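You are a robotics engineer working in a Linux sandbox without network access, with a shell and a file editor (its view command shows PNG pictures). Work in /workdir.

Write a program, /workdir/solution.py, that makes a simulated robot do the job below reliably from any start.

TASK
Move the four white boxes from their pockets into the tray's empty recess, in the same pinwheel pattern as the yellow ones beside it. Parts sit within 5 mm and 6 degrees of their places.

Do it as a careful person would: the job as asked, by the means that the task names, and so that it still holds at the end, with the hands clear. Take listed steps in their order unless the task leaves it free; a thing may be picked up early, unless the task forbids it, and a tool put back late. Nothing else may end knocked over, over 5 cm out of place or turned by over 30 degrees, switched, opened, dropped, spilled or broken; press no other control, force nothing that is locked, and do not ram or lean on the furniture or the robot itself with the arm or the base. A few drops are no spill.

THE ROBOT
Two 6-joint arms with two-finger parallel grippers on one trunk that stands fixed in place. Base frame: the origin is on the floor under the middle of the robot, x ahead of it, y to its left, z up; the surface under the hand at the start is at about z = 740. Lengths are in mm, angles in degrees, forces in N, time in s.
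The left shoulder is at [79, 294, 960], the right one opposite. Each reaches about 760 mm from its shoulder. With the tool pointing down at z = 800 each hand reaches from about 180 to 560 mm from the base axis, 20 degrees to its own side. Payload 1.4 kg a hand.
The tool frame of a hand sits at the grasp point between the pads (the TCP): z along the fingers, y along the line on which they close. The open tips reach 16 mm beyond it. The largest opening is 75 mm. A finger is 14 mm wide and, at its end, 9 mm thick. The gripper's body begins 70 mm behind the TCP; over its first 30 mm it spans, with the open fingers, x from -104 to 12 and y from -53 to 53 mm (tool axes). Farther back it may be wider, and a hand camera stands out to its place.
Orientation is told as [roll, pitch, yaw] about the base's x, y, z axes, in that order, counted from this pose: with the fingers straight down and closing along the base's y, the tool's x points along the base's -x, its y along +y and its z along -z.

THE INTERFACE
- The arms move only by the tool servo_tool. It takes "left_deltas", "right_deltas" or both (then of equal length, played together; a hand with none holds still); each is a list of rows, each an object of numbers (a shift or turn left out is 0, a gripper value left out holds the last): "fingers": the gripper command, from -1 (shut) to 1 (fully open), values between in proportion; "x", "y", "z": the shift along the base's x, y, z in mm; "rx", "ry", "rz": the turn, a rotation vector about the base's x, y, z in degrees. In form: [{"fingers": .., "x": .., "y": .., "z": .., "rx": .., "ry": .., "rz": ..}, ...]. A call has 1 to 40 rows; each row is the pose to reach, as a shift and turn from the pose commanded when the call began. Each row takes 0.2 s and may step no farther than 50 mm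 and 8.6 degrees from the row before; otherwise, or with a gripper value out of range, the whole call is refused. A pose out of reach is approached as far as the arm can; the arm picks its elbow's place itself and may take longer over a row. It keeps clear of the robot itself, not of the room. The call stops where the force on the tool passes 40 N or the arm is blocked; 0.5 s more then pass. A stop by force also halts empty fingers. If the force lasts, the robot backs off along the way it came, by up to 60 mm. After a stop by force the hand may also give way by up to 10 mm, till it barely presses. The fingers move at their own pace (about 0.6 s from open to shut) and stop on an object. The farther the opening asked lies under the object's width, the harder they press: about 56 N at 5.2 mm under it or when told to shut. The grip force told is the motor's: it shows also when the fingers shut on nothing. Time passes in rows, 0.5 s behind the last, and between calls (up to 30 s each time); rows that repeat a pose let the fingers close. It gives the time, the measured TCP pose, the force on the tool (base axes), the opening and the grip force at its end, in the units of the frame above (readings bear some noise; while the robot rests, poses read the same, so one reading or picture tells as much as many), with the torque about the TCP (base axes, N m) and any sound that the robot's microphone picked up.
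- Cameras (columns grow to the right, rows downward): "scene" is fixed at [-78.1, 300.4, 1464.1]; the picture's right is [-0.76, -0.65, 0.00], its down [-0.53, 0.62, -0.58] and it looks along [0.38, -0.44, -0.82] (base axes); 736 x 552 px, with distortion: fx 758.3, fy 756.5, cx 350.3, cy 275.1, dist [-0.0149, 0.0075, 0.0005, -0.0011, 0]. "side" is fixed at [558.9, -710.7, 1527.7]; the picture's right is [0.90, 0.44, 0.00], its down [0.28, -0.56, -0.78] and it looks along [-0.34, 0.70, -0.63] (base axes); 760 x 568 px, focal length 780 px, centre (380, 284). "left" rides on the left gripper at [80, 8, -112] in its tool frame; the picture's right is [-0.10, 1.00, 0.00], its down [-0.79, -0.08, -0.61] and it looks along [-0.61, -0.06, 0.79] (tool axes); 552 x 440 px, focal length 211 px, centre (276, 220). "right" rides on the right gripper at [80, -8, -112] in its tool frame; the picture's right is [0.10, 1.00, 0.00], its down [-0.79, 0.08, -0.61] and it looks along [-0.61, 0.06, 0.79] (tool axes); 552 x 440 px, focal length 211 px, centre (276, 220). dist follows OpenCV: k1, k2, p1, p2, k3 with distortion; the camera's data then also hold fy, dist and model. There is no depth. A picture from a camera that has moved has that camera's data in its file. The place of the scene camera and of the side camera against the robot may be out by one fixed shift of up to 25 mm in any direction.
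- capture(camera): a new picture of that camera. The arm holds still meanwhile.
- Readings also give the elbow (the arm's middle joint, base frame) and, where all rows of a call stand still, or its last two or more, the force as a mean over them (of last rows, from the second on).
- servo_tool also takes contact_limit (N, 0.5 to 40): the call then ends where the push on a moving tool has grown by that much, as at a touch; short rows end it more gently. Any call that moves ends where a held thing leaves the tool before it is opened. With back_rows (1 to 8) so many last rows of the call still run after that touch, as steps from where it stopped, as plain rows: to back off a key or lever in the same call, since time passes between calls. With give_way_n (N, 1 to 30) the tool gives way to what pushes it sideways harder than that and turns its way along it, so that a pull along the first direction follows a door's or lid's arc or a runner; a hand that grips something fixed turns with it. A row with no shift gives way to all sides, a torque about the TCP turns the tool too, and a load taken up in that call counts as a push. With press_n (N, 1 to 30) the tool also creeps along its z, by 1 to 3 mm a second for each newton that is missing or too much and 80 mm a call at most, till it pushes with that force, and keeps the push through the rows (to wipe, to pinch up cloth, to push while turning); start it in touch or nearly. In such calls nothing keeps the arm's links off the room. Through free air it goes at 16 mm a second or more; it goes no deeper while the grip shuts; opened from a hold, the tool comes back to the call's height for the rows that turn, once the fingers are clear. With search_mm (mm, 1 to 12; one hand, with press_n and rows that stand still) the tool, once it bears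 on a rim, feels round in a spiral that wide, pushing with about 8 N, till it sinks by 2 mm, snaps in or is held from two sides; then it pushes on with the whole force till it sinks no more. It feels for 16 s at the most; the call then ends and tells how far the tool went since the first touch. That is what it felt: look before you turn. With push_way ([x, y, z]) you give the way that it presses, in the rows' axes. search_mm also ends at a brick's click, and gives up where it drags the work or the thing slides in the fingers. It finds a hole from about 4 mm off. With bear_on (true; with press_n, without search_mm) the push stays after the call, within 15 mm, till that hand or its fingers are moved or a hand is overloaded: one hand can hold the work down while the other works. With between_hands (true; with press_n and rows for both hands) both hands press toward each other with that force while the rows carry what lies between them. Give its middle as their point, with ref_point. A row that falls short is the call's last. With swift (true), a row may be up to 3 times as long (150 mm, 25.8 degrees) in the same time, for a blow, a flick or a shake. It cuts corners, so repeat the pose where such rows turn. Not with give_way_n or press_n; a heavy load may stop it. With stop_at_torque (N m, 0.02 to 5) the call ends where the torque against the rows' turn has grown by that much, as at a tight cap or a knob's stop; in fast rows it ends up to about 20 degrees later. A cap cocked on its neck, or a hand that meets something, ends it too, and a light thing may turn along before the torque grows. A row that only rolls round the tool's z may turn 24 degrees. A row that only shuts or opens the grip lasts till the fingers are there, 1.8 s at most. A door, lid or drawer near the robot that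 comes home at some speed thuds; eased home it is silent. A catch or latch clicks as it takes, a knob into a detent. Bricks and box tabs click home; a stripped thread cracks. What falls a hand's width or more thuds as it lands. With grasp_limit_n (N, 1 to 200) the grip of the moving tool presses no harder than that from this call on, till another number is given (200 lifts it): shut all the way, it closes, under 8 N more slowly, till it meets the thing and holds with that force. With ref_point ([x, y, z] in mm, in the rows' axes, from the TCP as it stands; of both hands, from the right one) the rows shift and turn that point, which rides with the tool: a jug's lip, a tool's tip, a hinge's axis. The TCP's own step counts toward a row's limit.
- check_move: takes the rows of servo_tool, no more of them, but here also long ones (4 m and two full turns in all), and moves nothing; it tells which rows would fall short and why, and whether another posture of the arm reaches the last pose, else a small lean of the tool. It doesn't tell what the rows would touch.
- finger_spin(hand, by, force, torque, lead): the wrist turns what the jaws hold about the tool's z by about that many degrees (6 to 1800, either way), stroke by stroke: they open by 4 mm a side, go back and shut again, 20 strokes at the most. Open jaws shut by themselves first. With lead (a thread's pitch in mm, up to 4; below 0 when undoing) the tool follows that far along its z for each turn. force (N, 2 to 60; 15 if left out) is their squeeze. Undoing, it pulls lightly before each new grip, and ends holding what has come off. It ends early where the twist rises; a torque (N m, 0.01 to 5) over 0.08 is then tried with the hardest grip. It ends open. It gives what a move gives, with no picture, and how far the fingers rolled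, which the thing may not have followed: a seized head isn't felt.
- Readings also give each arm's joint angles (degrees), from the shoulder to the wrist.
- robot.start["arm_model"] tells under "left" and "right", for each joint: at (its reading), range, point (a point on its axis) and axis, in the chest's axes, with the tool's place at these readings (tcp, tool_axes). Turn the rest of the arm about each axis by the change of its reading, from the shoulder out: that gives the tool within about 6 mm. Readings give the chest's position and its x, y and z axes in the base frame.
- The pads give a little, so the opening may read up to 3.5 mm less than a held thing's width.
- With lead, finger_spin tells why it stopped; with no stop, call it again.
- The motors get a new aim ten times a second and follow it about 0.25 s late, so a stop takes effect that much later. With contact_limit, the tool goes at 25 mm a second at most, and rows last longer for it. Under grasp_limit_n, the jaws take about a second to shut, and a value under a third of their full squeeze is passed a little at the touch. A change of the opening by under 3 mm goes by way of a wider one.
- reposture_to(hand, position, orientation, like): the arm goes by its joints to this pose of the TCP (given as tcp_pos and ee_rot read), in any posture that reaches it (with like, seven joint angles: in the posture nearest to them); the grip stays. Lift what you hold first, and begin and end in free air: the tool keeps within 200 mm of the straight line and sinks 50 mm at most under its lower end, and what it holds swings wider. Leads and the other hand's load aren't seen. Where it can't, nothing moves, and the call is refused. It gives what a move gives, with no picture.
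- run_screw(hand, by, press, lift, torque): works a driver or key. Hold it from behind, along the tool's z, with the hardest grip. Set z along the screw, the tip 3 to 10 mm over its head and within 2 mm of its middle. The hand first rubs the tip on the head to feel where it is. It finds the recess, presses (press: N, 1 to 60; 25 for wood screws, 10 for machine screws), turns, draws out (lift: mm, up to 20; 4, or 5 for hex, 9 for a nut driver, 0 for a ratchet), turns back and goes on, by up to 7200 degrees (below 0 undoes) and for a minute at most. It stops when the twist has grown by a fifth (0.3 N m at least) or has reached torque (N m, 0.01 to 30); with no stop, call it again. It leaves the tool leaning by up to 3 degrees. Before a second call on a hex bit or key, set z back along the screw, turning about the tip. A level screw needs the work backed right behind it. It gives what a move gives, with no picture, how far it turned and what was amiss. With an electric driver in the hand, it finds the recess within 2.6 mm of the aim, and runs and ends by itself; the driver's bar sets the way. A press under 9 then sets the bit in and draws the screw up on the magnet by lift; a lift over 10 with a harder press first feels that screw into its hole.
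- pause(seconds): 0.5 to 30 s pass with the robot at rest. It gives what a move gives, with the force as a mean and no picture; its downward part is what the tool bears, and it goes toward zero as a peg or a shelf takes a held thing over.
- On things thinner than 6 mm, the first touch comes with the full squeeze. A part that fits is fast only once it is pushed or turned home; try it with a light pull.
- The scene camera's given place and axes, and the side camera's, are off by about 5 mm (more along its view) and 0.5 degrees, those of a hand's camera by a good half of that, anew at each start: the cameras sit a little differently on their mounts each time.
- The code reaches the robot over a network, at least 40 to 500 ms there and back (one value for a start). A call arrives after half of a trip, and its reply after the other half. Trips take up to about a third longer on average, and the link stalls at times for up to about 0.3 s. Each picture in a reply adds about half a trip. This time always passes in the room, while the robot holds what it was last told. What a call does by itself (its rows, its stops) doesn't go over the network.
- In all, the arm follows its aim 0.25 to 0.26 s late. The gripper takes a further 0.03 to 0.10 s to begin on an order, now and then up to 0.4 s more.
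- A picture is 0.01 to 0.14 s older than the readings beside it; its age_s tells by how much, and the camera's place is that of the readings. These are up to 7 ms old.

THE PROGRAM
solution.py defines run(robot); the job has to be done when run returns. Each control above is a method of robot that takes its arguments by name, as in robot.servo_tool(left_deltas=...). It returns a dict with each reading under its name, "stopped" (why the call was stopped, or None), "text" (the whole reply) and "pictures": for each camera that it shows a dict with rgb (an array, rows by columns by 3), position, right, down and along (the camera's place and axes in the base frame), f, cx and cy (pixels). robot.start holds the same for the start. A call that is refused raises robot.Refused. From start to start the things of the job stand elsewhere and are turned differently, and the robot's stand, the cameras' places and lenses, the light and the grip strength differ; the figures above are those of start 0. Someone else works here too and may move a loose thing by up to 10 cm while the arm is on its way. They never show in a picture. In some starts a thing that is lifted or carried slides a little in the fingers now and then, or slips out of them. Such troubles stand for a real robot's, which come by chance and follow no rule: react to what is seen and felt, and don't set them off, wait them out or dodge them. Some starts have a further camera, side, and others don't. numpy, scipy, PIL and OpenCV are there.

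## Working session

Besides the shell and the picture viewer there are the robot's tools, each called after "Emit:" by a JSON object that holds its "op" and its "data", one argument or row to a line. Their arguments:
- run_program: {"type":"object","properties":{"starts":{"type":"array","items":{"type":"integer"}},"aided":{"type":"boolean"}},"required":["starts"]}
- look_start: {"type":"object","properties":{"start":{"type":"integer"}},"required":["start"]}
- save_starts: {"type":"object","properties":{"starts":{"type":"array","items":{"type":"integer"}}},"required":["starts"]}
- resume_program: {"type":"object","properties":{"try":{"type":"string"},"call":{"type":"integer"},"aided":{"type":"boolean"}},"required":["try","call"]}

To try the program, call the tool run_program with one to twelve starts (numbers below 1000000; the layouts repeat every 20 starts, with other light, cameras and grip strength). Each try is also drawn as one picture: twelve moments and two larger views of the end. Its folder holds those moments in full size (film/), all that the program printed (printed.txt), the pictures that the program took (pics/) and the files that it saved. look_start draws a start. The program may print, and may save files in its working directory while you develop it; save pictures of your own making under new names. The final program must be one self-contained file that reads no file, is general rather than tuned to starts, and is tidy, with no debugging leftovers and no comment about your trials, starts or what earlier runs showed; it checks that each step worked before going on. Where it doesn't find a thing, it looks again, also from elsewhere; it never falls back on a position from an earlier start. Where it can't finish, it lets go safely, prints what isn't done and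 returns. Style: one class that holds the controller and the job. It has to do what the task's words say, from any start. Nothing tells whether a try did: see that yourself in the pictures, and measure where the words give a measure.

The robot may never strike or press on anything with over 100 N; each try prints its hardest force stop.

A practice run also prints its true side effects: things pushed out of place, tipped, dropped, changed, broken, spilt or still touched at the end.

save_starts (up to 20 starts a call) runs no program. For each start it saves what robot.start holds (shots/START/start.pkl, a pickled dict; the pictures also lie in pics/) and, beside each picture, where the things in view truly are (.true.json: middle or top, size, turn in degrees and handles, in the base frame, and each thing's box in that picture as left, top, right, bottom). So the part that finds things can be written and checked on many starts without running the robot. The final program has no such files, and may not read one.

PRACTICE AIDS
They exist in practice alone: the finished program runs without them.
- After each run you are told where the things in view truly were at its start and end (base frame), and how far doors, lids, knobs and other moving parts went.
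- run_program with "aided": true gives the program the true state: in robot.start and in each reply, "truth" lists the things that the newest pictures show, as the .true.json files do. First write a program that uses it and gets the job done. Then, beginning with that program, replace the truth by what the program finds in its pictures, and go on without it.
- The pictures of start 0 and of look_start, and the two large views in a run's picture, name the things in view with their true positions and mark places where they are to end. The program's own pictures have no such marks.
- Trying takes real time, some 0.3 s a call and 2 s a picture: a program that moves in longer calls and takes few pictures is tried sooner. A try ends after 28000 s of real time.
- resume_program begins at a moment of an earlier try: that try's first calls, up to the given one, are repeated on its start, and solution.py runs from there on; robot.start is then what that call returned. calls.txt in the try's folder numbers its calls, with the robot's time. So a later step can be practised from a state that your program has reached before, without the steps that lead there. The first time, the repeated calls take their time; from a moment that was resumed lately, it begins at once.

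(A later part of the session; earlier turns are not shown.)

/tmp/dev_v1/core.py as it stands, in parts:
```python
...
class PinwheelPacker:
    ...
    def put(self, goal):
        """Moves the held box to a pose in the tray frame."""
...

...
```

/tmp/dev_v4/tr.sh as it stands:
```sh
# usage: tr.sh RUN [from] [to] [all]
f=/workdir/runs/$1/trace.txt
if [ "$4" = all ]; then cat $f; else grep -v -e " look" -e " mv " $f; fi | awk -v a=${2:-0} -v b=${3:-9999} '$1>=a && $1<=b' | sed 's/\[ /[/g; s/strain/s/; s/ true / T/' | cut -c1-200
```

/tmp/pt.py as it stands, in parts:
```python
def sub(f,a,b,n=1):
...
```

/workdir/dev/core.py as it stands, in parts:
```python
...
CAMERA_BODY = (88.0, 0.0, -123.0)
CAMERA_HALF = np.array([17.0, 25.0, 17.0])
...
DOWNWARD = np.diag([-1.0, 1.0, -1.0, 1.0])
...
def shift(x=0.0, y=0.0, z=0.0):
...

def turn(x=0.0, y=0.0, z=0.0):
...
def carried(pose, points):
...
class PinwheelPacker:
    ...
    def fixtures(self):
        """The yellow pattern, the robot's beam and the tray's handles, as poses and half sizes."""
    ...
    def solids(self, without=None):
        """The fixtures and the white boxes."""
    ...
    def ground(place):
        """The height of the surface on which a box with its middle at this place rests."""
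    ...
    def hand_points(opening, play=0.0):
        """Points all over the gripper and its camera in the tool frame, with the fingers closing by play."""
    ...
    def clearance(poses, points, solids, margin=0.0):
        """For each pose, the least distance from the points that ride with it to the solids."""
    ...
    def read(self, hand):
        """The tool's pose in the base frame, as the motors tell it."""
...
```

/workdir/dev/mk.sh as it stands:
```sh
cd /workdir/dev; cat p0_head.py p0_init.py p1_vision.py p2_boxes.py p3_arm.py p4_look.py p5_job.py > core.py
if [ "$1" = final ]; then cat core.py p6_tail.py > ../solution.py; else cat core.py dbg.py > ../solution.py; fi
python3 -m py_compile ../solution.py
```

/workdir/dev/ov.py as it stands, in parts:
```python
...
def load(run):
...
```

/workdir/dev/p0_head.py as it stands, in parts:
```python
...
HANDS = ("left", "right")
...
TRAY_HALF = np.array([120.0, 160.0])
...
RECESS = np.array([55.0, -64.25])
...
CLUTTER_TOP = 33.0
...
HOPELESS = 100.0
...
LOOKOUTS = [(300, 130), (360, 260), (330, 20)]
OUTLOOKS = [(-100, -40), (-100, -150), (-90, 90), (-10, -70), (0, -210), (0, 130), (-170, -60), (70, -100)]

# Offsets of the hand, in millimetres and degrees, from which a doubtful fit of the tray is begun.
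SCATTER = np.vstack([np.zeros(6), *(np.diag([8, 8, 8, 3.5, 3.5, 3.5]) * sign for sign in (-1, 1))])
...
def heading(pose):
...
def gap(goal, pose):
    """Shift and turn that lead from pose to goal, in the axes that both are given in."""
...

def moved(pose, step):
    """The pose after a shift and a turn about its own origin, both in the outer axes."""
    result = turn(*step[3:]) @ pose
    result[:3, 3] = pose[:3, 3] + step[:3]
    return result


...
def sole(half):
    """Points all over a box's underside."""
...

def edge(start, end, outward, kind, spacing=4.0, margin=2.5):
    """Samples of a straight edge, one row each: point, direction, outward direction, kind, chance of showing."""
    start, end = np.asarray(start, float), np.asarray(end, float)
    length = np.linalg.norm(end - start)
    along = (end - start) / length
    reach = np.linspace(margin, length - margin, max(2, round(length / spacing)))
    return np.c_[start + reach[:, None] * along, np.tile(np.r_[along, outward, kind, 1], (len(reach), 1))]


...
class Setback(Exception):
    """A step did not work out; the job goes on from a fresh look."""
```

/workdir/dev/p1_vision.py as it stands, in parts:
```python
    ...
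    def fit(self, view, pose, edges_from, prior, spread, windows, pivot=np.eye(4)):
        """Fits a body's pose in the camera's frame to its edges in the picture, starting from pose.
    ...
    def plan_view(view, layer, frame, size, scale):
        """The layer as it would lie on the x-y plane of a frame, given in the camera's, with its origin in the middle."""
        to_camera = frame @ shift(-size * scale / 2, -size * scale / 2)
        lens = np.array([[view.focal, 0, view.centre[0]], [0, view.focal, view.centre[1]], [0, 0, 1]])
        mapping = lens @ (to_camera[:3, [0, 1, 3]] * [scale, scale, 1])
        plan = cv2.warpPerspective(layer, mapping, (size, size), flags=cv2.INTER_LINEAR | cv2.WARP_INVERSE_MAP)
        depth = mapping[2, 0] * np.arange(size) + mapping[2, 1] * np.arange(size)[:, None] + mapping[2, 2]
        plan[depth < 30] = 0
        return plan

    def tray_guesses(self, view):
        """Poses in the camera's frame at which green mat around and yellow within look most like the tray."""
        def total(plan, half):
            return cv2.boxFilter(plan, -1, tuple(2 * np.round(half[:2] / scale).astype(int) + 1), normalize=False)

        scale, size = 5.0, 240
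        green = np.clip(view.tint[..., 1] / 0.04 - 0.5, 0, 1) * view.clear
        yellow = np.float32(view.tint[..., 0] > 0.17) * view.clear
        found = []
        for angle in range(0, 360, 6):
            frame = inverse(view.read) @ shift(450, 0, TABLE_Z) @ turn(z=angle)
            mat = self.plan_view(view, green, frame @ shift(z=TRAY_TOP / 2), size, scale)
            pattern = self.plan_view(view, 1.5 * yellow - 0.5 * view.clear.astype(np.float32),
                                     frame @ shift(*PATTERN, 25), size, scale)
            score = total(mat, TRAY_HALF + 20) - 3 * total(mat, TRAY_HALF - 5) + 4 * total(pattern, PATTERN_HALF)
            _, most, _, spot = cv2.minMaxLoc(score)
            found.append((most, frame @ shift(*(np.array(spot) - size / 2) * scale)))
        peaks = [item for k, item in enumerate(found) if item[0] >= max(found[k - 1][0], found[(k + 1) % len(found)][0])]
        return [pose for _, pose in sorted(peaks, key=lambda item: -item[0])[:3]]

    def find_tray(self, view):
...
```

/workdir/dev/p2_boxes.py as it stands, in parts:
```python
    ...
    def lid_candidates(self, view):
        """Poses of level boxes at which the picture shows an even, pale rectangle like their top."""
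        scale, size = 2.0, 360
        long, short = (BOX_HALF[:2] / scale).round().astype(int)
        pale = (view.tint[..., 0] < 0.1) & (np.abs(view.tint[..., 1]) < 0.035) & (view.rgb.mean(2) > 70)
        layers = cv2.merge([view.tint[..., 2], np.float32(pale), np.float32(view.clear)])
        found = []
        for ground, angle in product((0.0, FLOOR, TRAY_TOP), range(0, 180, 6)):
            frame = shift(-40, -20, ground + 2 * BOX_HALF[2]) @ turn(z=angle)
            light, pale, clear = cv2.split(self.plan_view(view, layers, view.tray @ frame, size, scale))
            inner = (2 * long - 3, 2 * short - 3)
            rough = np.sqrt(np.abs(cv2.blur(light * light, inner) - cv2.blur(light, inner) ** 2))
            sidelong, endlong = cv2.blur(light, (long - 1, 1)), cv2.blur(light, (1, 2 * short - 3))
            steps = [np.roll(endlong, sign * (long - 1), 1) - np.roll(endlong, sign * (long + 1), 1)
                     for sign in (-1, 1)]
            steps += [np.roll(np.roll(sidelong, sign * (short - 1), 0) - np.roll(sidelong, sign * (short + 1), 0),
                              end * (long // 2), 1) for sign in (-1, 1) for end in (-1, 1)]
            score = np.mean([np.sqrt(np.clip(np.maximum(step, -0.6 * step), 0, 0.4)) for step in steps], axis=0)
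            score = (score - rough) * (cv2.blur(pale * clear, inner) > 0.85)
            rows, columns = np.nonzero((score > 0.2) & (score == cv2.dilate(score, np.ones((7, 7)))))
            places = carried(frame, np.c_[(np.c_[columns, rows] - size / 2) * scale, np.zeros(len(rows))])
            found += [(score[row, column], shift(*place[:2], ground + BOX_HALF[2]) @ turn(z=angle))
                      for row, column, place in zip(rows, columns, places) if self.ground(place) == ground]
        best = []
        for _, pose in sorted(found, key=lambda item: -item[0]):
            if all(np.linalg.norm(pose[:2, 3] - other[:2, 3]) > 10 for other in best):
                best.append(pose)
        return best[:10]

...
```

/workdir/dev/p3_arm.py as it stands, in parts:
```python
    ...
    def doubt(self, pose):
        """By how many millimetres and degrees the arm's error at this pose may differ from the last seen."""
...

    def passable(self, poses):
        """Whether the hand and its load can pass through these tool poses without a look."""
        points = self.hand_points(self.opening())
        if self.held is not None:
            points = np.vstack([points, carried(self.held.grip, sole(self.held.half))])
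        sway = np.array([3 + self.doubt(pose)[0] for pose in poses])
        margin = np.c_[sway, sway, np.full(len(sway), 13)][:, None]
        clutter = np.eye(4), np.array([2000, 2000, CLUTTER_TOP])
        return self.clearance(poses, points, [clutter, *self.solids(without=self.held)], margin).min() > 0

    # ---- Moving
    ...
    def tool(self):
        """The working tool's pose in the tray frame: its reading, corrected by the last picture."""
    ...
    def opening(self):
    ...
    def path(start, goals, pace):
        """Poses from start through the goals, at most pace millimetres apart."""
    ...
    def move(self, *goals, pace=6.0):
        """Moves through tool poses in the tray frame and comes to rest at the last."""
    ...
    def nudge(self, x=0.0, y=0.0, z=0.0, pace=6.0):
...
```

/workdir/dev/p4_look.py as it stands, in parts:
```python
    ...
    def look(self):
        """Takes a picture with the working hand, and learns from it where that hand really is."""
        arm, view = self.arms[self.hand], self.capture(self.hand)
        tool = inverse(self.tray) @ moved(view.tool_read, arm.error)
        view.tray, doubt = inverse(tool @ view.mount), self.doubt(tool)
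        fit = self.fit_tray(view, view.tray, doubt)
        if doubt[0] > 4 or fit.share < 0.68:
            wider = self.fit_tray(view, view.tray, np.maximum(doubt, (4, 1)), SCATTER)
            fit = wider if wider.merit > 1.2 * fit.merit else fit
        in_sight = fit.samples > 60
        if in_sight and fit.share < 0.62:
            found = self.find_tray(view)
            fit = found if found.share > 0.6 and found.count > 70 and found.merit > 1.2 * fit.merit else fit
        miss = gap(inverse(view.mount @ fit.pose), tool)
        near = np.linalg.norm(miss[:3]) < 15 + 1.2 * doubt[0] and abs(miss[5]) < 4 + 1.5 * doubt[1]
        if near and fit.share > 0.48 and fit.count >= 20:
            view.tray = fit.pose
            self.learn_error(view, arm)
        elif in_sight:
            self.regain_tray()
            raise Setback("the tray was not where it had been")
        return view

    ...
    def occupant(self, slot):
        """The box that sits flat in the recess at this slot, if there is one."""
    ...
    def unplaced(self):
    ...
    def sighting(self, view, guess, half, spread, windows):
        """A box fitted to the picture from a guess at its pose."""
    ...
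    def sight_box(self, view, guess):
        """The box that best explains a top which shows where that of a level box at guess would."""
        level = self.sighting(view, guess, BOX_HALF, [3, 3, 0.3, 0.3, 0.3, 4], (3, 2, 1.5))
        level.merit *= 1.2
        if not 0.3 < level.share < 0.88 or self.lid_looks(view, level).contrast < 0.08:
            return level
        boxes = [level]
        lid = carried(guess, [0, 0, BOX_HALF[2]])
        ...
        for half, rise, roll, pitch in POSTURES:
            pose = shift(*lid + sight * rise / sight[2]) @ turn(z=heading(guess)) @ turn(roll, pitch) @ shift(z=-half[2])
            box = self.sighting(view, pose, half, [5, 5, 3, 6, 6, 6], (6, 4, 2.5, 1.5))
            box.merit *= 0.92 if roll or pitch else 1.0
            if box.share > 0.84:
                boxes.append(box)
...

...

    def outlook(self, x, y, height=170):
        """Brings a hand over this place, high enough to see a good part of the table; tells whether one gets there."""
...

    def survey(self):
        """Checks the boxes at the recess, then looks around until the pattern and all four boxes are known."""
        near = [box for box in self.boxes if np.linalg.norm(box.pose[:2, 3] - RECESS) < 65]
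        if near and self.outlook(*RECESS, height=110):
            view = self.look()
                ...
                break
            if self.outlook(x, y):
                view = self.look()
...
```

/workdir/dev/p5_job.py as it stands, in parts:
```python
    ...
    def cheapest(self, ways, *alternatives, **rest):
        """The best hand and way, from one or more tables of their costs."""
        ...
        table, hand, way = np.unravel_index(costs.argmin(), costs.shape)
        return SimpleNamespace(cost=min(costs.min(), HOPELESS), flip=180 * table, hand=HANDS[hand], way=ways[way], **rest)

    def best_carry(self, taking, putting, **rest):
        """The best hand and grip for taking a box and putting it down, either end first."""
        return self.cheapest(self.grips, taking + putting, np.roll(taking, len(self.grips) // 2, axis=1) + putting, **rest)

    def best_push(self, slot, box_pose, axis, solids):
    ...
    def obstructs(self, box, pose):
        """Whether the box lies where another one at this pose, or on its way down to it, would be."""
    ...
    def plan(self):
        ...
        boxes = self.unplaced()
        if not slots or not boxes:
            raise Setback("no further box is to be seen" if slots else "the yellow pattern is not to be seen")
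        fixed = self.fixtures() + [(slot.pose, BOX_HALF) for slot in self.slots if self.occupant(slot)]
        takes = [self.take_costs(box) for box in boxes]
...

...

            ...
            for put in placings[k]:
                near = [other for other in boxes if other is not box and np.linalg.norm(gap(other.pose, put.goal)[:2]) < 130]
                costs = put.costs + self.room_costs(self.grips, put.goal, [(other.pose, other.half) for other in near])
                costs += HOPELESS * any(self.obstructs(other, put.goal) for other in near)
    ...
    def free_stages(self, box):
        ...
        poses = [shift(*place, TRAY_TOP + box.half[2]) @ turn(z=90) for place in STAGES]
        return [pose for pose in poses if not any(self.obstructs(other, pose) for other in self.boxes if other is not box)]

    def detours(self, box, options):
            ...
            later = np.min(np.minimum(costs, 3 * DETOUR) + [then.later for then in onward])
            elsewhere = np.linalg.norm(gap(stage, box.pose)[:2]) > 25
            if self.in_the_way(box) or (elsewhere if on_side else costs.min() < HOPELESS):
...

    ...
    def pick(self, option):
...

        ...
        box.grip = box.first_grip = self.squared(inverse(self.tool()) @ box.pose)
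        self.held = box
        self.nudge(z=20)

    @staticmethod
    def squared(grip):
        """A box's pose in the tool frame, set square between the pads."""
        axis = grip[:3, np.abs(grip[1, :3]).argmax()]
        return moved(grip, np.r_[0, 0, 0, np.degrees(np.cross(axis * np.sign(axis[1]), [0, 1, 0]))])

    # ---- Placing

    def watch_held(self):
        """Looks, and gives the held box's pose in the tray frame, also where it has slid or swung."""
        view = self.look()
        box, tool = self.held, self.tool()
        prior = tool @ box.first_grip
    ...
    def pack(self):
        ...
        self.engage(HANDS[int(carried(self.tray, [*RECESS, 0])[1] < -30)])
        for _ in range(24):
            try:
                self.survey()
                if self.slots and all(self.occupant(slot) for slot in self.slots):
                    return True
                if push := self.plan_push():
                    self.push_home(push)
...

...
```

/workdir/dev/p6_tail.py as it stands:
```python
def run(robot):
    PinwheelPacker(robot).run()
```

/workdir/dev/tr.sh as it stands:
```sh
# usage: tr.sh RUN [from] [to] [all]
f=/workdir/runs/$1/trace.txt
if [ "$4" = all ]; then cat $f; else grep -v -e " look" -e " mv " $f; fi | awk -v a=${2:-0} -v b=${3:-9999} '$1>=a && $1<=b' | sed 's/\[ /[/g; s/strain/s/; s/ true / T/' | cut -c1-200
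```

View /tmp/ov.png

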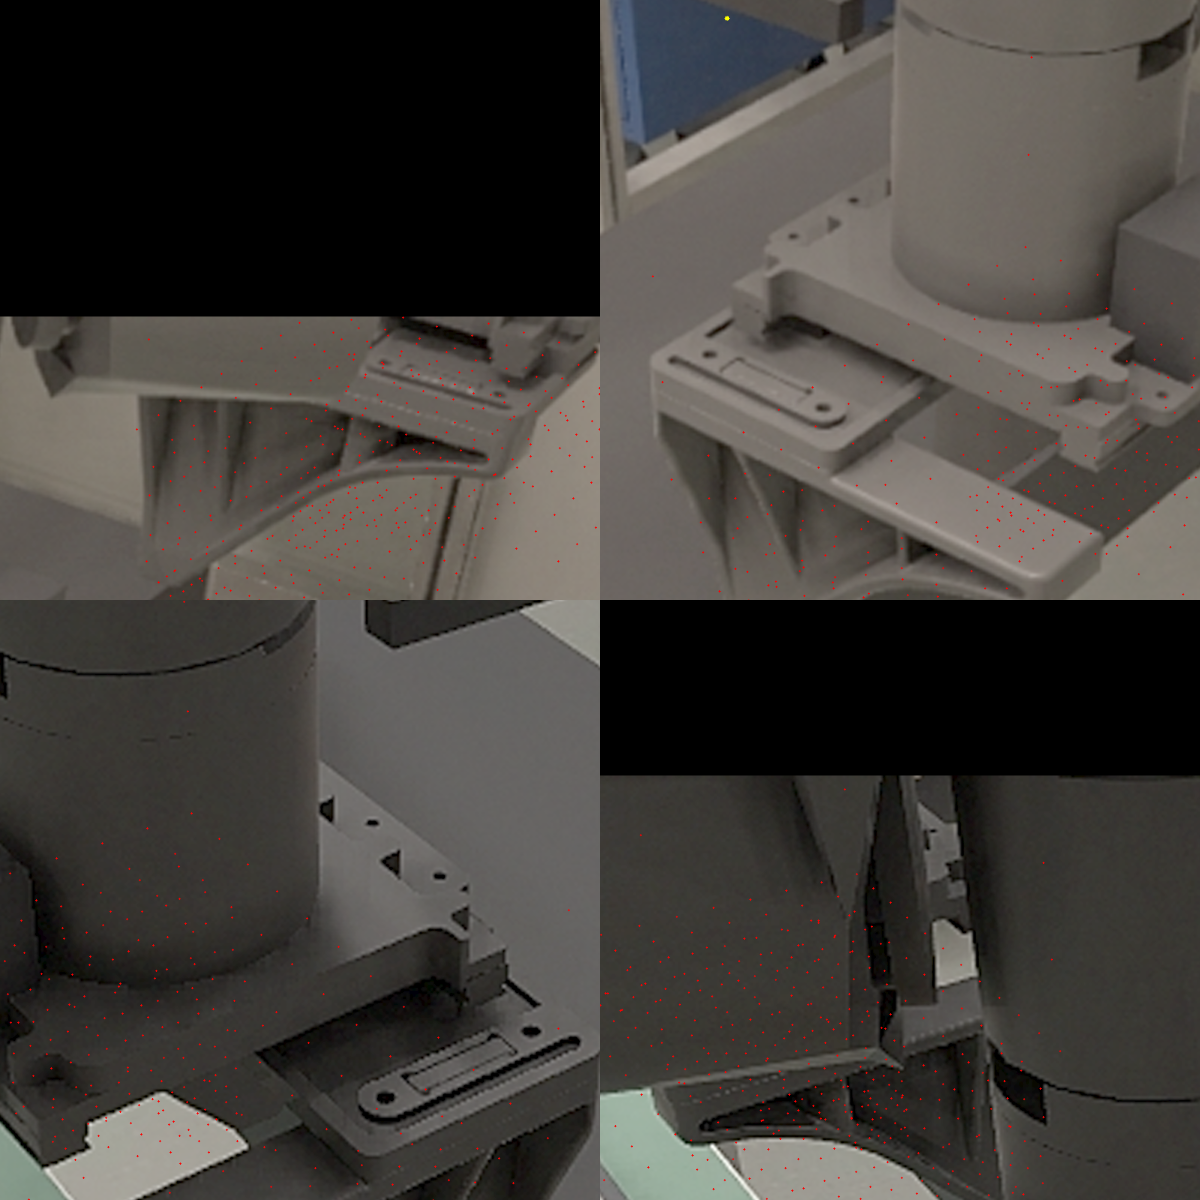

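```bash
cd /workdir/dev; cat > t39.py <<'EOF'
import pickle,sys
from core import *
np.set_printoptions(precision=1,suppress=True,linewidth=220)
st=pickle.load(open(f'../shots/6/start.pkl','rb')); P=PinwheelPacker(SimpleNamespace(start=st)); P.tray=shift(527,-40,740)
def pose(x,y,z,r,p,h): return shift(x,y,z)@turn(z=h)@turn(r,p)@DOWNWARD
dense=CAMERA_BODY+np.array(list(product(*[np.linspace(-1,1,7)]*3)))*CAMERA_HALF
for T in (pose(-30.3,-48.7,44,-1.3,-41.2,77.4),pose(-35,-49.5,38,0,-40,77)):
    print('cam',carried(T,CAMERA_BODY))
    for k,s in enumerate(P.fixtures()): print(k,s[0][:3,3],P.clearance([T],P.hand_points(74),[s]),P.clearance([T],dense,[s]))
EOF
python3 t39.py; sh tr.sh 023_start326 204 222 all | grep -v look | cut -c1-170
```

```text
cam [ -64.2 -192.    78.6]
0 [55.  64.2 18. ] [61.5] [207.2]
1 [-469.   40.   88.] [260.4] [275.]
2 [   0. -149.   48.] [30.4] [26.5]
3 [  0. 149.  48.] [153.6] [308.]
4 [ -50. -149.   27.] [31.8] [26.5]
5 [  50. -149.   27.] [50.8] [84.1]
6 [-50. 149.  27.] [153.6] [308.]
7 [ 50. 149.  27.] [175.7] [327.6]
cam [ -67.9 -192.2   75.7]
0 [55.  64.2 18. ] [58.5] [207.4]
1 [-469.   40.   88.] [257.4] [271.3]
2 [   0. -149.   48.] [27.6] [24.9]
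3 [  0. 149.  48.] [153.1] [308.4]
4 [ -50. -149.   27.] [28.2] [24.9]
5 [  50. -149.   27.] [50.2] [86.7]
6 [-50. 149.  27.] [153.1] [308.4]
7 [ 50. 149.  27.] [175.1] [328.6]
204 box [43.5 -35.0 17.5 -1.2 -1.0 0.6] 0.97 84 T[41 -35 18] -89.0 0
204 box [72.5 -93.6 18.2 0.5 0.3 179.7] 1.00 55 T[70 -93 18] -90.0 0
204 box [30.3 -78.5 17.4 -0.5 -0.7 90.5] 0.99 79 T[28 -78 18] -180.0 0
204 PLAN
204 plan right box [-33.7 -43.2 22.3 -0.1 0.2 -13.0] slot [83.8 -29.0 23.0 0.0 0.0 -90.0] grip [-0.0 -7.1 15.9 0.0 -40.0 90.0] 56.0 back 21.0 15.7 0.0 3.8s
204 PICK
205 mv r 3 [0 0 0 0 0 0] -> [-13.4 -62.4 113.7 -1.1 -22.2 0.7] F [-0.2 -0.1 0.4] op 74.7  t 346.3
206 mv r 16 [-21.9 12.3 -37.5 12.8 -14.3 76.2] -> [-36.5 -48.7 74.8 -1.9 -38.6 77.4] F [-0.8 -0.4 -0.4] op 74.7  t 350.2
207 box [-33.5 -43.8 22.8 1.3 0.2 -13.4] 0.95 80 T[-34 -44 22] -104.0 0
208 mv r 4 [2.8 -0.5 -13.5 2.8 -0.8 -0.2] -> [-33.0 -49.9 63.5 -0.8 -40.1 77.3] F [0.4 0.3 -0.7] op 74.7  t 354.7
209 box [-33.5 -43.9 22.7 1.3 0.1 -13.3] 0.99 83 T[-34 -44 22] -104.0 0
210 box [-33.4 -44.0 22.8 1.3 0.1 -13.3] 0.99 83 T[-34 -44 22] -104.0 0
211 mv r 6 [-2.3 -0.9 -24.8 0.1 0.4 -0.2] -> [-35.2 -52.1 36.8 0.2 -40.1 76.7] F [0.6 -0.4 0.3] op 74.7  t 357.1
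212 box [-33.7 -43.0 22.2 0.7 0.3 -12.8] 0.95 80 T[-34 -44 22] -104.0 0
213 mv r 2 [0.1 2.9 2.0 -0.3 -0.2 0.7] -> [-35.7 -50.7 36.7 0.6 -40.2 76.4] F [-0.5 0.1 -0.9] op 74.7  t 358.3
214 box [-33.9 -42.6 22.1 0.6 0.2 -13.0] 0.94 79 T[-34 -44 22] -104.0 0
215 mv r 2 [0.0 1.8 0.0 -0.3 -0.4 0.3] -> [-36.0 -49.8 35.6 0.4 -39.9 76.9] F [-1.4 -0.1 -0.3] op 74.7  t 359.6
216 box [-33.9 -42.5 22.0 0.5 0.5 -13.6] 0.93 78 T[-34 -44 22] -104.0 0
217 mv r 2 [0.1 0.9 2.4 -0.0 -0.3 -0.5] -> [-35.7 -49.2 35.5 0.1 -40.0 76.9] F [0.5 0.3 0.3] op 74.7  t 360.9
218 box [-33.7 -42.7 22.0 0.6 0.3 -14.5] 0.98 82 T[-34 -44 22] -104.0 0
219 mv r 2 [0.3 -0.5 2.4 -0.0 -0.1 -1.5] -> [-35.7 -49.2 37.0 -0.1 -40.1 75.6] F [0.8 0.1 0.1] op 74.7  t 364.3
220 box [-33.8 -42.6 21.8 -0.3 -0.2 -14.2] 0.96 81 T[-34 -44 22] -104.0 0
221 mv r 3 [0 0 0 0 0 0] -> [-35.7 -49.2 37.4 -0.1 -40.0 75.1] F [-0.8 0.3 0.1] op 54.6  t 365.9
222 box [-35.4 -41.9 22.3 0.3 1.0 -16.3] 0.88 43 T[-36 -43 22] -105.0 0
```

```bash
cd /workdir/dev; cat > /tmp/patch14.py <<'EOF'
from pt import sub
sub('p3_arm.py','''    def passable(self, poses):
        """Whether the hand and its load can pass through these tool poses without a look."""
        points = self.hand_points(self.opening())
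        if self.held is not None:
            points = np.vstack([points, carried(self.held.grip, sole(self.held.half))])
        sway = np.array([3 + self.doubt(pose)[0] for pose in poses])
        margin = np.c_[sway, sway, np.full(len(sway), 13)][:, None]
        clutter = np.eye(4), np.array([2000, 2000, CLUTTER_TOP])
        return self.clearance(poses, points, [clutter, *self.solids(without=self.held)], margin).min() > 0
''','''    def moving_points(self):
        """Points all over the working hand and under its load, in the tool frame."""
        load = [] if self.held is None else [carried(self.held.grip, sole(self.held.half))]
        return np.vstack([self.hand_points(self.opening()), *load])

    def passable(self, poses):
        """Whether the hand and its load can pass through these tool poses without a look."""
        sway = np.array([3 + self.doubt(pose)[0] for pose in poses])
        margin = np.c_[sway, sway, np.full(len(sway), 13)][:, None]
        clutter = np.eye(4), np.array([2000, 2000, CLUTTER_TOP])
        return self.clearance(poses, self.moving_points(), [clutter, *self.solids(without=self.held)], margin).min() > 0
''')
sub('p5_job.py','''        self.held = box
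        self.nudge(z=20)
''','''        self.held = box
        self.lift()

    def lift(self):
        """Lifts the held box; off the table it goes on at a slant toward the tray, away from the table's edge."""
        self.nudge(z=20)
        place = self.held.pose[:2, 3]
        inward = np.clip(np.clip(place, 5 - TRAY_HALF, TRAY_HALF - 5) - place, -40, 40)
        for part in () if self.ground(place) else (1.0, 0.7, 0.4):
            way = self.path(self.tool(), [shift(*inward * part, 26) @ self.tool()], 5)
            room = self.clearance(way, self.moving_points(), self.solids(without=self.held))
            if room.min() >= min(room[0], 8):
                self.move(way[-1], pace=10.0)
                break
''')
sub('p5_job.py','''        for _ in range(24):
            try:
                self.survey()
                if self.slots and all(self.occupant(slot) for slot in self.slots):
                    return True
                if push''','''        vain_searches = 0
        for _ in range(24):
            try:
                self.survey(SEARCH_HEIGHTS[vain_searches])
                if self.slots and all(self.occupant(slot) for slot in self.slots):
                    return True
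                if not self.slots or not self.unplaced():
                    vain_searches += 1
                    if vain_searches == len(SEARCH_HEIGHTS):
                        break
                elif push''')
sub('p5_job.py','''        if not slots or not boxes:
            raise Setback("no further box is to be seen" if slots else "the yellow pattern is not to be seen")
''','')
sub('p4_look.py','def survey(self):','def survey(self, height):')
sub('p4_look.py','if self.outlook(x, y):','if self.outlook(x, y, height):')
sub('p4_look.py','def outlook(self, x, y, height=170):','def outlook(self, x, y, height):')
sub('p4_look.py','self.outlook(*RECESS, height=110)','self.outlook(*RECESS, 110)')
sub('p0_head.py','''(-170, -60), (70, -100)]
''','''(-170, -60), (70, -100)]
SEARCH_HEIGHTS = (170, 120, 200, 145, 170)
''')
EOF
cd /tmp && python3 patch14.py; cd /workdir/dev; sh mk.sh; sed -n '/def pack/,$p' p5_job.py; awk 'length>120{print FILENAME": "FNR": "length}' p[0-6]*.py; python3 -m pyflakes core.py 2>&1 | head
```

```text
    def pack(self):
        """Moves boxes until a last look shows all four in their places; tells whether it came to that."""
        pictures = self.robot.start["pictures"]
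        self.locate_tray({camera: self.prepare(picture, camera) for camera, picture in pictures.items()})
        self.engage(HANDS[int(carried(self.tray, [*RECESS, 0])[1] < -30)])
        vain_searches = 0
        for _ in range(24):
            try:
                self.survey(SEARCH_HEIGHTS[vain_searches])
                if self.slots and all(self.occupant(slot) for slot in self.slots):
                    return True
                if not self.slots or not self.unplaced():
                    vain_searches += 1
                    if vain_searches == len(SEARCH_HEIGHTS):
                        break
                elif push := self.plan_push():
                    self.push_home(push)
                else:
                    self.carry(self.plan())
            except (Setback, self.robot.Refused) as setback:
                print(f"Setback: {setback}")
                self.recover()
        return False

    def run(self):
        try:
            if self.pack():
                print("Done: the four white boxes sit in the recess.")
            else:
                missing = sum(self.occupant(slot) is None for slot in self.slots) if self.slots else 4
                print(f"Not done: {missing} of the four places in the recess are not seen to be filled.")
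            self.park()
        except (Setback, self.robot.Refused) as setback:
            print(f"Stopped: {setback}")
p1_vision.py: 262: 122
p1_vision.py: 288: 121
p4_look.py: 182: 121
p5_job.py: 67: 122
p5_job.py: 71: 123
p5_job.py: 115: 125
p5_job.py: 142: 123
python3.13: No module named pyflakes
```

```bash
cd /workdir/dev; cat > /tmp/patch15.py <<'EOF'
from pt import sub
sub('p1_vision.py','"""The layer as it would lie on the x-y plane of a frame, given in the camera\'s, with its origin in the middle."""','"""The layer as it would lie on the x-y plane of a frame, given in the camera\'s, around its origin."""')
sub('p1_vision.py','''        peaks = [item for k, item in enumerate(found) if item[0] >= max(found[k - 1][0], found[(k + 1) % len(found)][0])]
        return [pose for _, pose in sorted(peaks, key=lambda item: -item[0])[:3]]
''','''        scores = np.array([score for score, _ in found])
        peak = (scores >= np.roll(scores, 1)) & (scores >= np.roll(scores, -1))
        return [found[k][1] for k in np.argsort(-scores) if peak[k]][:3]
''')
sub('p4_look.py','''            pose = shift(*lid + sight * rise / sight[2]) @ turn(z=heading(guess)) @ turn(roll, pitch) @ shift(z=-half[2])
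            box = self.sighting(view, pose, half, [5, 5, 3, 6, 6, 6], (6, 4, 2.5, 1.5))
''','''            top = shift(*lid + sight * rise / sight[2]) @ turn(z=heading(guess)) @ turn(roll, pitch)
            box = self.sighting(view, top @ shift(z=-half[2]), half, [5, 5, 3, 6, 6, 6], (6, 4, 2.5, 1.5))
''')
sub('p5_job.py','''        return SimpleNamespace(cost=min(costs.min(), HOPELESS), flip=180 * table, hand=HANDS[hand], way=ways[way], **rest)
''','''        return SimpleNamespace(cost=min(costs.min(), HOPELESS), hand=HANDS[hand], way=ways[way], flip=180 * table,
                               **rest)
''')
sub('p5_job.py','''        return self.cheapest(self.grips, taking + putting, np.roll(taking, len(self.grips) // 2, axis=1) + putting, **rest)
''','''        mirrored = np.roll(taking, len(self.grips) // 2, axis=1)
        return self.cheapest(self.grips, taking + putting, mirrored + putting, **rest)
''')
sub('p5_job.py','''                near = [other for other in boxes if other is not box and np.linalg.norm(gap(other.pose, put.goal)[:2]) < 130]
''','''                near = [other for other in boxes if other is not box and spacing(other.pose, put.goal) < 130]
''')
sub('p5_job.py','''        return [pose for pose in poses if not any(self.obstructs(other, pose) for other in self.boxes if other is not box)]
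''','''        others = [other for other in self.boxes if other is not box]
        return [pose for pose in poses if not any(self.obstructs(other, pose) for other in others)]
''')
sub('p5_job.py','elsewhere = np.linalg.norm(gap(stage, box.pose)[:2]) > 25','elsewhere = spacing(stage, box.pose) > 25')
sub('p2_boxes.py','if all(np.linalg.norm(pose[:2, 3] - other[:2, 3]) > 10 for other in best):','if all(spacing(pose, other) > 10 for other in best):')
sub('p0_head.py','''def moved(pose, step):''','''def spacing(pose, other):
    """The level distance between two poses."""
    return np.linalg.norm(pose[:2, 3] - other[:2, 3])


def moved(pose, step):''')
sub('p0_head.py','def edge(start, end, outward, kind, spacing=4.0, margin=2.5):','def edge(start, end, outward, kind, pitch=4.0, margin=2.5):')
sub('p0_head.py','round(length / spacing)','round(length / pitch)')
sub('p4_look.py','''        in_sight = fit.samples > 60
        if in_sight and''','''        expected = fit.samples > 60
        if expected and''')
sub('p4_look.py','elif in_sight:','elif expected:')
EOF
cd /tmp && python3 patch15.py; cd /workdir/dev; sh mk.sh; awk 'length>120{print FILENAME": "FNR": "length}' p[0-6]*.py; cat > unused.py <<'EOF'
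import ast,re,collections
src=open('core.py').read()+open('p6_tail.py').read(); t=ast.parse(src)
words=collections.Counter(re.findall(r'[A-Za-z_]\w*',src))
for n in ast.walk(t):
    if isinstance(n,ast.FunctionDef):
        if words[n.name]<2: print('unused def',n.name)
        names=[x.id for x in ast.walk(n) if isinstance(x,ast.Name) and isinstance(x.ctx,ast.Load)]
        for a in n.args.args:
            if a.arg not in names and a.arg!='self': print('unused arg',n.name,a.arg)
        if n.args.args and n.args.args[0].arg=='self' and 'self' not in names: print('no self',n.name)
        for x in ast.walk(n):
            if isinstance(x,ast.Name) and isinstance(x.ctx,ast.Store) and x.id not in names and x.id!='_': print('unused var',n.name,x.id)
        if not ast.get_docstring(n): print('nodoc',n.name,end='; ')
for n in t.body:
    if isinstance(n,ast.Assign):
        for x in ast.walk(n.targets[0]):
            if isinstance(x,ast.Name) and words[x.id]<2: print('unused const',x.id)
EOF
python3 unused.py
```

```text
nodoc shift; nodoc turn; nodoc inverse; nodoc carried; nodoc heading; nodoc rotation_vector; nodoc tilt; nodoc corners; nodoc best_fit; nodoc run; unused def __init__
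nodoc __init__; nodoc sample; nodoc beam; nodoc tray_edges; nodoc finger_outline; nodoc finger_edges; nodoc opening; nodoc nudge; nodoc set_fingers; nodoc park; nodoc capture; nodoc learn_error; nodoc unplaced; nodoc forget; nodoc is_box; nodoc best_push; nodoc take_costs; nodoc pick; nodoc run; nodoc total; nodoc shown; nodoc stretched; nodoc apart; nodoc gripping; nodoc tool_at; nodoc step; nodoc hanging; nodoc tool_at; 
```

Emit:
{"op": "run_program", "data": {
  "starts": [369,362,367,361,376,365],
  "aided": true
}}

```text
start 369: the program ran to its end; ended at 272 s after 164 calls; force stops 0; side effects: none; picture: runs/024_start369/film.png
truly, at the start (base frame, mm): pallet box middle [227.0, -9.0, 751.0], turned -6.0 degrees; pallet box middle [305.0, -90.0, 758.0], turned -90.0 degrees; pallet box middle [305.0, -142.0, 758.0], turned -90.0 degrees; pallet box middle [227.0, -191.0, 751.0], turned 147.0 degrees; steel roller middle [305.0, -358.0, 757.0], turned -90.0 degrees; pallet box middle [418.0, 3.0, 758.0], turned 90.0 degrees; pallet box middle [403.0, -40.0, 758.0], turned -180.0 degrees; steel roller middle [305.0, -406.0, 757.0], turned -90.0 degrees; steel roller middle [429.0, -358.0, 757.0], turned -90.0 degrees; pallet tray middle [377.0, -90.0, 767.0], turned -90.0 degrees; pallet box middle [461.0, -12.0, 758.0], turned 0.0 degrees; pallet box middle [446.0, -55.0, 758.0], turned -90.0 degrees; steel roller middle [429.0, -406.0, 757.0], turned -90.0 degrees; brake roller middle [305.0, -454.0, 757.0], turned -90.0 degrees; brake roller middle [429.0, -454.0, 757.0], turned -90.0 degrees; steel roller middle [305.0, -502.0, 757.0], turned -90.0 degrees
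truly, at the end (base frame, mm): pallet box middle [444.0, -182.0, 758.0], turned 90.0 degrees; pallet box middle [416.0, -128.0, 758.0], turned -90.0 degrees; pallet box middle [460.0, -138.0, 758.0], turned -180.0 degrees; pallet box middle [402.0, -170.0, 758.0], turned 180.0 degrees; steel roller middle [305.0, -358.0, 757.0], turned -90.0 degrees; steel roller middle [305.0, -406.0, 757.0], turned -90.0 degrees; brake roller middle [305.0, -454.0, 757.0], turned -90.0 degrees; steel roller middle [305.0, -502.0, 757.0], turned -90.0 degrees; steel roller middle [429.0, -358.0, 757.0], turned -90.0 degrees; steel roller middle [429.0, -406.0, 757.0], turned -90.0 degrees; brake roller middle [429.0, -454.0, 757.0], turned -90.0 degrees; pallet tray middle [377.0, -90.0, 767.0], turned -90.0 degrees; pallet box middle [403.0, -40.0, 758.0], turned 180.0 degrees; pallet box middle [446.0, -55.0, 758.0], turned -90.0 degrees; pallet box middle [418.0, 3.0, 758.0], turned 90.0 degrees; pallet box middle [461.0, -12.0, 758.0], turned 0.0 degrees
Done: the four white boxes sit in the recess.

start 362: the program ran to its end; ended at 257 s after 185 calls; force stops 0; side effects: none; picture: runs/024_start362/film.png
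truly, at the start (base frame, mm): pallet box middle [305.0, 112.0, 758.0], turned -90.0 degrees; pallet box middle [305.0, 60.0, 758.0], turned -90.0 degrees; pallet box middle [219.0, 36.0, 751.0], turned 3.0 degrees; pallet box middle [278.0, -148.0, 751.0], turned 154.0 degrees; steel roller middle [305.0, -208.0, 757.0], turned -90.0 degrees; steel roller middle [305.0, -256.0, 757.0], turned -90.0 degrees; steel roller middle [429.0, -208.0, 757.0], turned -90.0 degrees; steel roller middle [429.0, -256.0, 757.0], turned -90.0 degrees; brake roller middle [305.0, -304.0, 757.0], turned -90.0 degrees; pallet box middle [403.0, 110.0, 758.0], turned 180.0 degrees; pallet box middle [418.0, 153.0, 758.0], turned 90.0 degrees; pallet tray middle [377.0, 60.0, 767.0], turned -90.0 degrees; pallet box middle [446.0, 95.0, 758.0], turned -90.0 degrees; brake roller middle [429.0, -304.0, 757.0], turned -90.0 degrees; pallet box middle [461.0, 138.0, 758.0], turned 0.0 degrees; steel roller middle [305.0, -352.0, 757.0], turned -90.0 degrees
truly, at the end (base frame, mm): pallet box middle [406.0, -20.0, 758.0], turned 0.0 degrees; pallet box middle [448.0, -31.0, 758.0], turned -90.0 degrees; pallet box middle [419.0, 23.0, 758.0], turned -92.0 degrees; pallet box middle [462.0, 12.0, 758.0], turned 180.0 degrees; steel roller middle [305.0, -352.0, 757.0], turned -90.0 degrees; brake roller middle [305.0, -304.0, 757.0], turned -90.0 degrees; steel roller middle [305.0, -256.0, 757.0], turned -90.0 degrees; steel roller middle [305.0, -208.0, 757.0], turned -90.0 degrees; brake roller middle [429.0, -304.0, 757.0], turned -90.0 degrees; steel roller middle [429.0, -256.0, 757.0], turned -90.0 degrees; steel roller middle [429.0, -208.0, 757.0], turned -90.0 degrees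; pallet box middle [418.0, 153.0, 758.0], turned 90.0 degrees; pallet box middle [403.0, 110.0, 758.0], turned -180.0 degrees; pallet box middle [461.0, 138.0, 758.0], turned 0.0 degrees; pallet box middle [446.0, 95.0, 758.0], turned -90.0 degrees; pallet tray middle [377.0, 60.0, 767.0], turned -90.0 degrees
Setback: the box is not where it was
Done: the four white boxes sit in the recess.

start 367: the program ran to its end; ended at 306 s after 187 calls; force stops 0; side effects: none; picture: runs/024_start367/film.png
truly, at the start (base frame, mm): pallet box middle [305.0, 12.0, 758.0], turned -90.0 degrees; pallet box middle [237.0, -35.0, 751.0], turned -4.0 degrees; pallet box middle [305.0, -92.0, 758.0], turned -90.0 degrees; pallet box middle [257.0, -243.0, 751.0], turned 60.0 degrees; pallet box middle [403.0, 10.0, 758.0], turned 180.0 degrees; pallet tray middle [377.0, -40.0, 767.0], turned -90.0 degrees; pallet box middle [418.0, 53.0, 758.0], turned 90.0 degrees; pallet box middle [446.0, -5.0, 758.0], turned -90.0 degrees; pallet box middle [461.0, 38.0, 758.0], turned 0.0 degrees; steel roller middle [305.0, -308.0, 757.0], turned -90.0 degrees; steel roller middle [305.0, -356.0, 757.0], turned -90.0 degrees; steel roller middle [429.0, -308.0, 757.0], turned -90.0 degrees; brake roller middle [305.0, -404.0, 757.0], turned -90.0 degrees; steel roller middle [429.0, -356.0, 757.0], turned -90.0 degrees; brake roller middle [429.0, -404.0, 757.0], turned -90.0 degrees; steel roller middle [305.0, -452.0, 757.0], turned -90.0 degrees
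truly, at the end (base frame, mm): pallet box middle [459.0, -88.0, 758.0], turned 180.0 degrees; pallet box middle [416.0, -77.0, 758.0], turned 90.0 degrees; pallet box middle [444.0, -131.0, 758.0], turned -90.0 degrees; pallet box middle [402.0, -119.0, 758.0], turned 0.0 degrees; steel roller middle [305.0, -356.0, 757.0], turned -90.0 degrees; steel roller middle [305.0, -308.0, 757.0], turned -90.0 degrees; brake roller middle [305.0, -404.0, 757.0], turned -90.0 degrees; steel roller middle [305.0, -452.0, 757.0], turned -90.0 degrees; steel roller middle [429.0, -356.0, 757.0], turned -90.0 degrees; steel roller middle [429.0, -308.0, 757.0], turned -90.0 degrees; brake roller middle [429.0, -404.0, 757.0], turned -90.0 degrees; pallet tray middle [377.0, -40.0, 767.0], turned -90.0 degrees; pallet box middle [418.0, 53.0, 758.0], turned 90.0 degrees; pallet box middle [461.0, 38.0, 758.0], turned 0.0 degrees; pallet box middle [403.0, 10.0, 758.0], turned 180.0 degrees; door lever middle [722.0, 361.0, 1021.0], turned to -0.0 degrees (shut 0.0, open 40.0)
truly, parts that move: door lever turns from 0 (shut) to 40 (open) degrees: -0 at the start, -0 to -0 on the way, -0 at the end
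Setback: the box is not where it was
Done: the four white boxes sit in the recess.

start 361: the program ran to its end; ended at 250 s after 182 calls; force stops 0; side effects: none; picture: runs/024_start361/film.png
truly, at the start (base frame, mm): pallet box middle [305.0, 62.0, 758.0], turned -90.0 degrees; pallet box middle [305.0, 10.0, 758.0], turned -90.0 degrees; pallet box middle [305.0, -42.0, 758.0], turned -90.0 degrees; pallet box middle [261.0, -181.0, 751.0], turned 63.0 degrees; steel roller middle [305.0, -258.0, 757.0], turned -90.0 degrees; pallet box middle [418.0, 103.0, 758.0], turned 90.0 degrees; pallet box middle [403.0, 60.0, 758.0], turned -180.0 degrees; steel roller middle [429.0, -258.0, 757.0], turned -90.0 degrees; steel roller middle [305.0, -306.0, 757.0], turned -90.0 degrees; pallet tray middle [377.0, 10.0, 767.0], turned -90.0 degrees; pallet box middle [461.0, 88.0, 758.0], turned 0.0 degrees; pallet box middle [446.0, 45.0, 758.0], turned -90.0 degrees; steel roller middle [429.0, -306.0, 757.0], turned -90.0 degrees; brake roller middle [305.0, -354.0, 757.0], turned -90.0 degrees; brake roller middle [429.0, -354.0, 757.0], turned -90.0 degrees; steel roller middle [305.0, -402.0, 757.0], turned -90.0 degrees
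truly, at the end (base frame, mm): pallet box middle [460.0, -38.0, 758.0], turned 180.0 degrees; pallet box middle [416.0, -27.0, 758.0], turned -90.0 degrees; pallet box middle [402.0, -70.0, 758.0], turned 180.0 degrees; pallet box middle [444.0, -83.0, 758.0], turned 90.0 degrees; brake roller middle [305.0, -354.0, 757.0], turned -90.0 degrees; steel roller middle [305.0, -306.0, 757.0], turned -90.0 degrees; steel roller middle [305.0, -402.0, 757.0], turned -90.0 degrees; steel roller middle [305.0, -258.0, 757.0], turned -90.0 degrees; brake roller middle [429.0, -354.0, 757.0], turned -90.0 degrees; steel roller middle [429.0, -306.0, 757.0], turned -90.0 degrees; steel roller middle [429.0, -258.0, 757.0], turned -90.0 degrees; pallet box middle [418.0, 103.0, 758.0], turned 90.0 degrees; pallet box middle [403.0, 60.0, 758.0], turned 180.0 degrees; pallet box middle [460.0, 88.0, 758.0], turned 0.0 degrees; pallet box middle [446.0, 45.0, 758.0], turned -90.0 degrees; pallet tray middle [377.0, 10.0, 767.0], turned -90.0 degrees
Done: the four white boxes sit in the recess.

start 376: the program ran to its end; ended at 369 s after 245 calls; force stops 0; side effects: none; picture: runs/024_start376/film.png
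truly, at the start (base frame, mm): pallet box middle [355.0, 162.0, 758.0], turned -90.0 degrees; pallet box middle [355.0, 110.0, 758.0], turned -90.0 degrees; pallet box middle [273.0, -1.0, 751.0], turned -171.0 degrees; pallet box middle [301.0, -76.0, 751.0], turned 52.0 degrees; steel roller middle [355.0, -158.0, 757.0], turned -90.0 degrees; steel roller middle [355.0, -206.0, 757.0], turned -90.0 degrees; brake roller middle [355.0, -254.0, 757.0], turned -90.0 degrees; steel roller middle [479.0, -158.0, 757.0], turned -90.0 degrees; steel roller middle [479.0, -206.0, 757.0], turned -90.0 degrees; steel roller middle [355.0, -302.0, 757.0], turned -90.0 degrees; pallet box middle [453.0, 160.0, 758.0], turned -180.0 degrees; pallet tray middle [427.0, 110.0, 767.0], turned -90.0 degrees; pallet box middle [468.0, 203.0, 758.0], turned 90.0 degrees; brake roller middle [479.0, -254.0, 757.0], turned -90.0 degrees; pallet box middle [496.0, 146.0, 758.0], turned -90.0 degrees; pallet box middle [511.0, 188.0, 758.0], turned 0.0 degrees
truly, at the end (base frame, mm): pallet box middle [452.0, 30.0, 758.0], turned 0.0 degrees; pallet box middle [494.0, 16.0, 758.0], turned -90.0 degrees; pallet box middle [466.0, 72.0, 758.0], turned 90.0 degrees; pallet box middle [510.0, 58.0, 758.0], turned -180.0 degrees; steel roller middle [355.0, -302.0, 757.0], turned -90.0 degrees; brake roller middle [355.0, -254.0, 757.0], turned -90.0 degrees; steel roller middle [355.0, -206.0, 757.0], turned -90.0 degrees; steel roller middle [355.0, -158.0, 757.0], turned -90.0 degrees; brake roller middle [479.0, -254.0, 757.0], turned -90.0 degrees; steel roller middle [479.0, -206.0, 757.0], turned -90.0 degrees; pallet box middle [468.0, 203.0, 758.0], turned 90.0 degrees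; pallet box middle [453.0, 160.0, 758.0], turned -180.0 degrees; steel roller middle [479.0, -158.0, 757.0], turned -90.0 degrees; pallet box middle [511.0, 188.0, 758.0], turned 0.0 degrees; pallet tray middle [427.0, 110.0, 767.0], turned -90.0 degrees; pallet box middle [496.0, 146.0, 758.0], turned -90.0 degrees
Setback: the box does not sit in the fingers as it was gripped
Setback: the fingers did not get down beside the box
Done: the four white boxes sit in the recess.

start 365: the program ran to its end; ended at 239 s after 187 calls; force stops 0; side effects: none; picture: runs/024_start365/film.png
truly, at the start (base frame, mm): pallet box middle [405.0, 12.0, 758.0], turned -90.0 degrees; pallet box middle [405.0, -40.0, 758.0], turned -90.0 degrees; pallet box middle [405.0, -92.0, 758.0], turned -90.0 degrees; pallet box middle [356.0, -209.0, 751.0], turned 48.0 degrees; steel roller middle [405.0, -308.0, 757.0], turned -90.0 degrees; steel roller middle [405.0, -356.0, 757.0], turned -90.0 degrees; brake roller middle [405.0, -404.0, 757.0], turned -90.0 degrees; pallet box middle [503.0, 10.0, 758.0], turned -180.0 degrees; pallet tray middle [477.0, -40.0, 767.0], turned -90.0 degrees; steel roller middle [529.0, -308.0, 757.0], turned -90.0 degrees; pallet box middle [518.0, 53.0, 758.0], turned 90.0 degrees; steel roller middle [529.0, -356.0, 757.0], turned -90.0 degrees; steel roller middle [405.0, -452.0, 757.0], turned -90.0 degrees; pallet box middle [546.0, -5.0, 758.0], turned -90.0 degrees; pallet box middle [561.0, 38.0, 758.0], turned 0.0 degrees; brake roller middle [529.0, -404.0, 757.0], turned -90.0 degrees
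truly, at the end (base frame, mm): pallet box middle [562.0, -88.0, 758.0], turned -180.0 degrees; pallet box middle [505.0, -120.0, 758.0], turned -180.0 degrees; pallet box middle [520.0, -75.0, 758.0], turned -90.0 degrees; pallet box middle [548.0, -131.0, 758.0], turned 90.0 degrees; steel roller middle [405.0, -308.0, 757.0], turned -90.0 degrees; steel roller middle [405.0, -356.0, 757.0], turned -90.0 degrees; brake roller middle [405.0, -404.0, 757.0], turned -90.0 degrees; steel roller middle [405.0, -452.0, 757.0], turned -90.0 degrees; steel roller middle [529.0, -308.0, 757.0], turned -90.0 degrees; steel roller middle [529.0, -356.0, 757.0], turned -90.0 degrees; brake roller middle [529.0, -404.0, 757.0], turned -90.0 degrees; pallet tray middle [477.0, -40.0, 767.0], turned -90.0 degrees; pallet box middle [518.0, 53.0, 758.0], turned 90.0 degrees
Done: the four white boxes sit in the recess.
```

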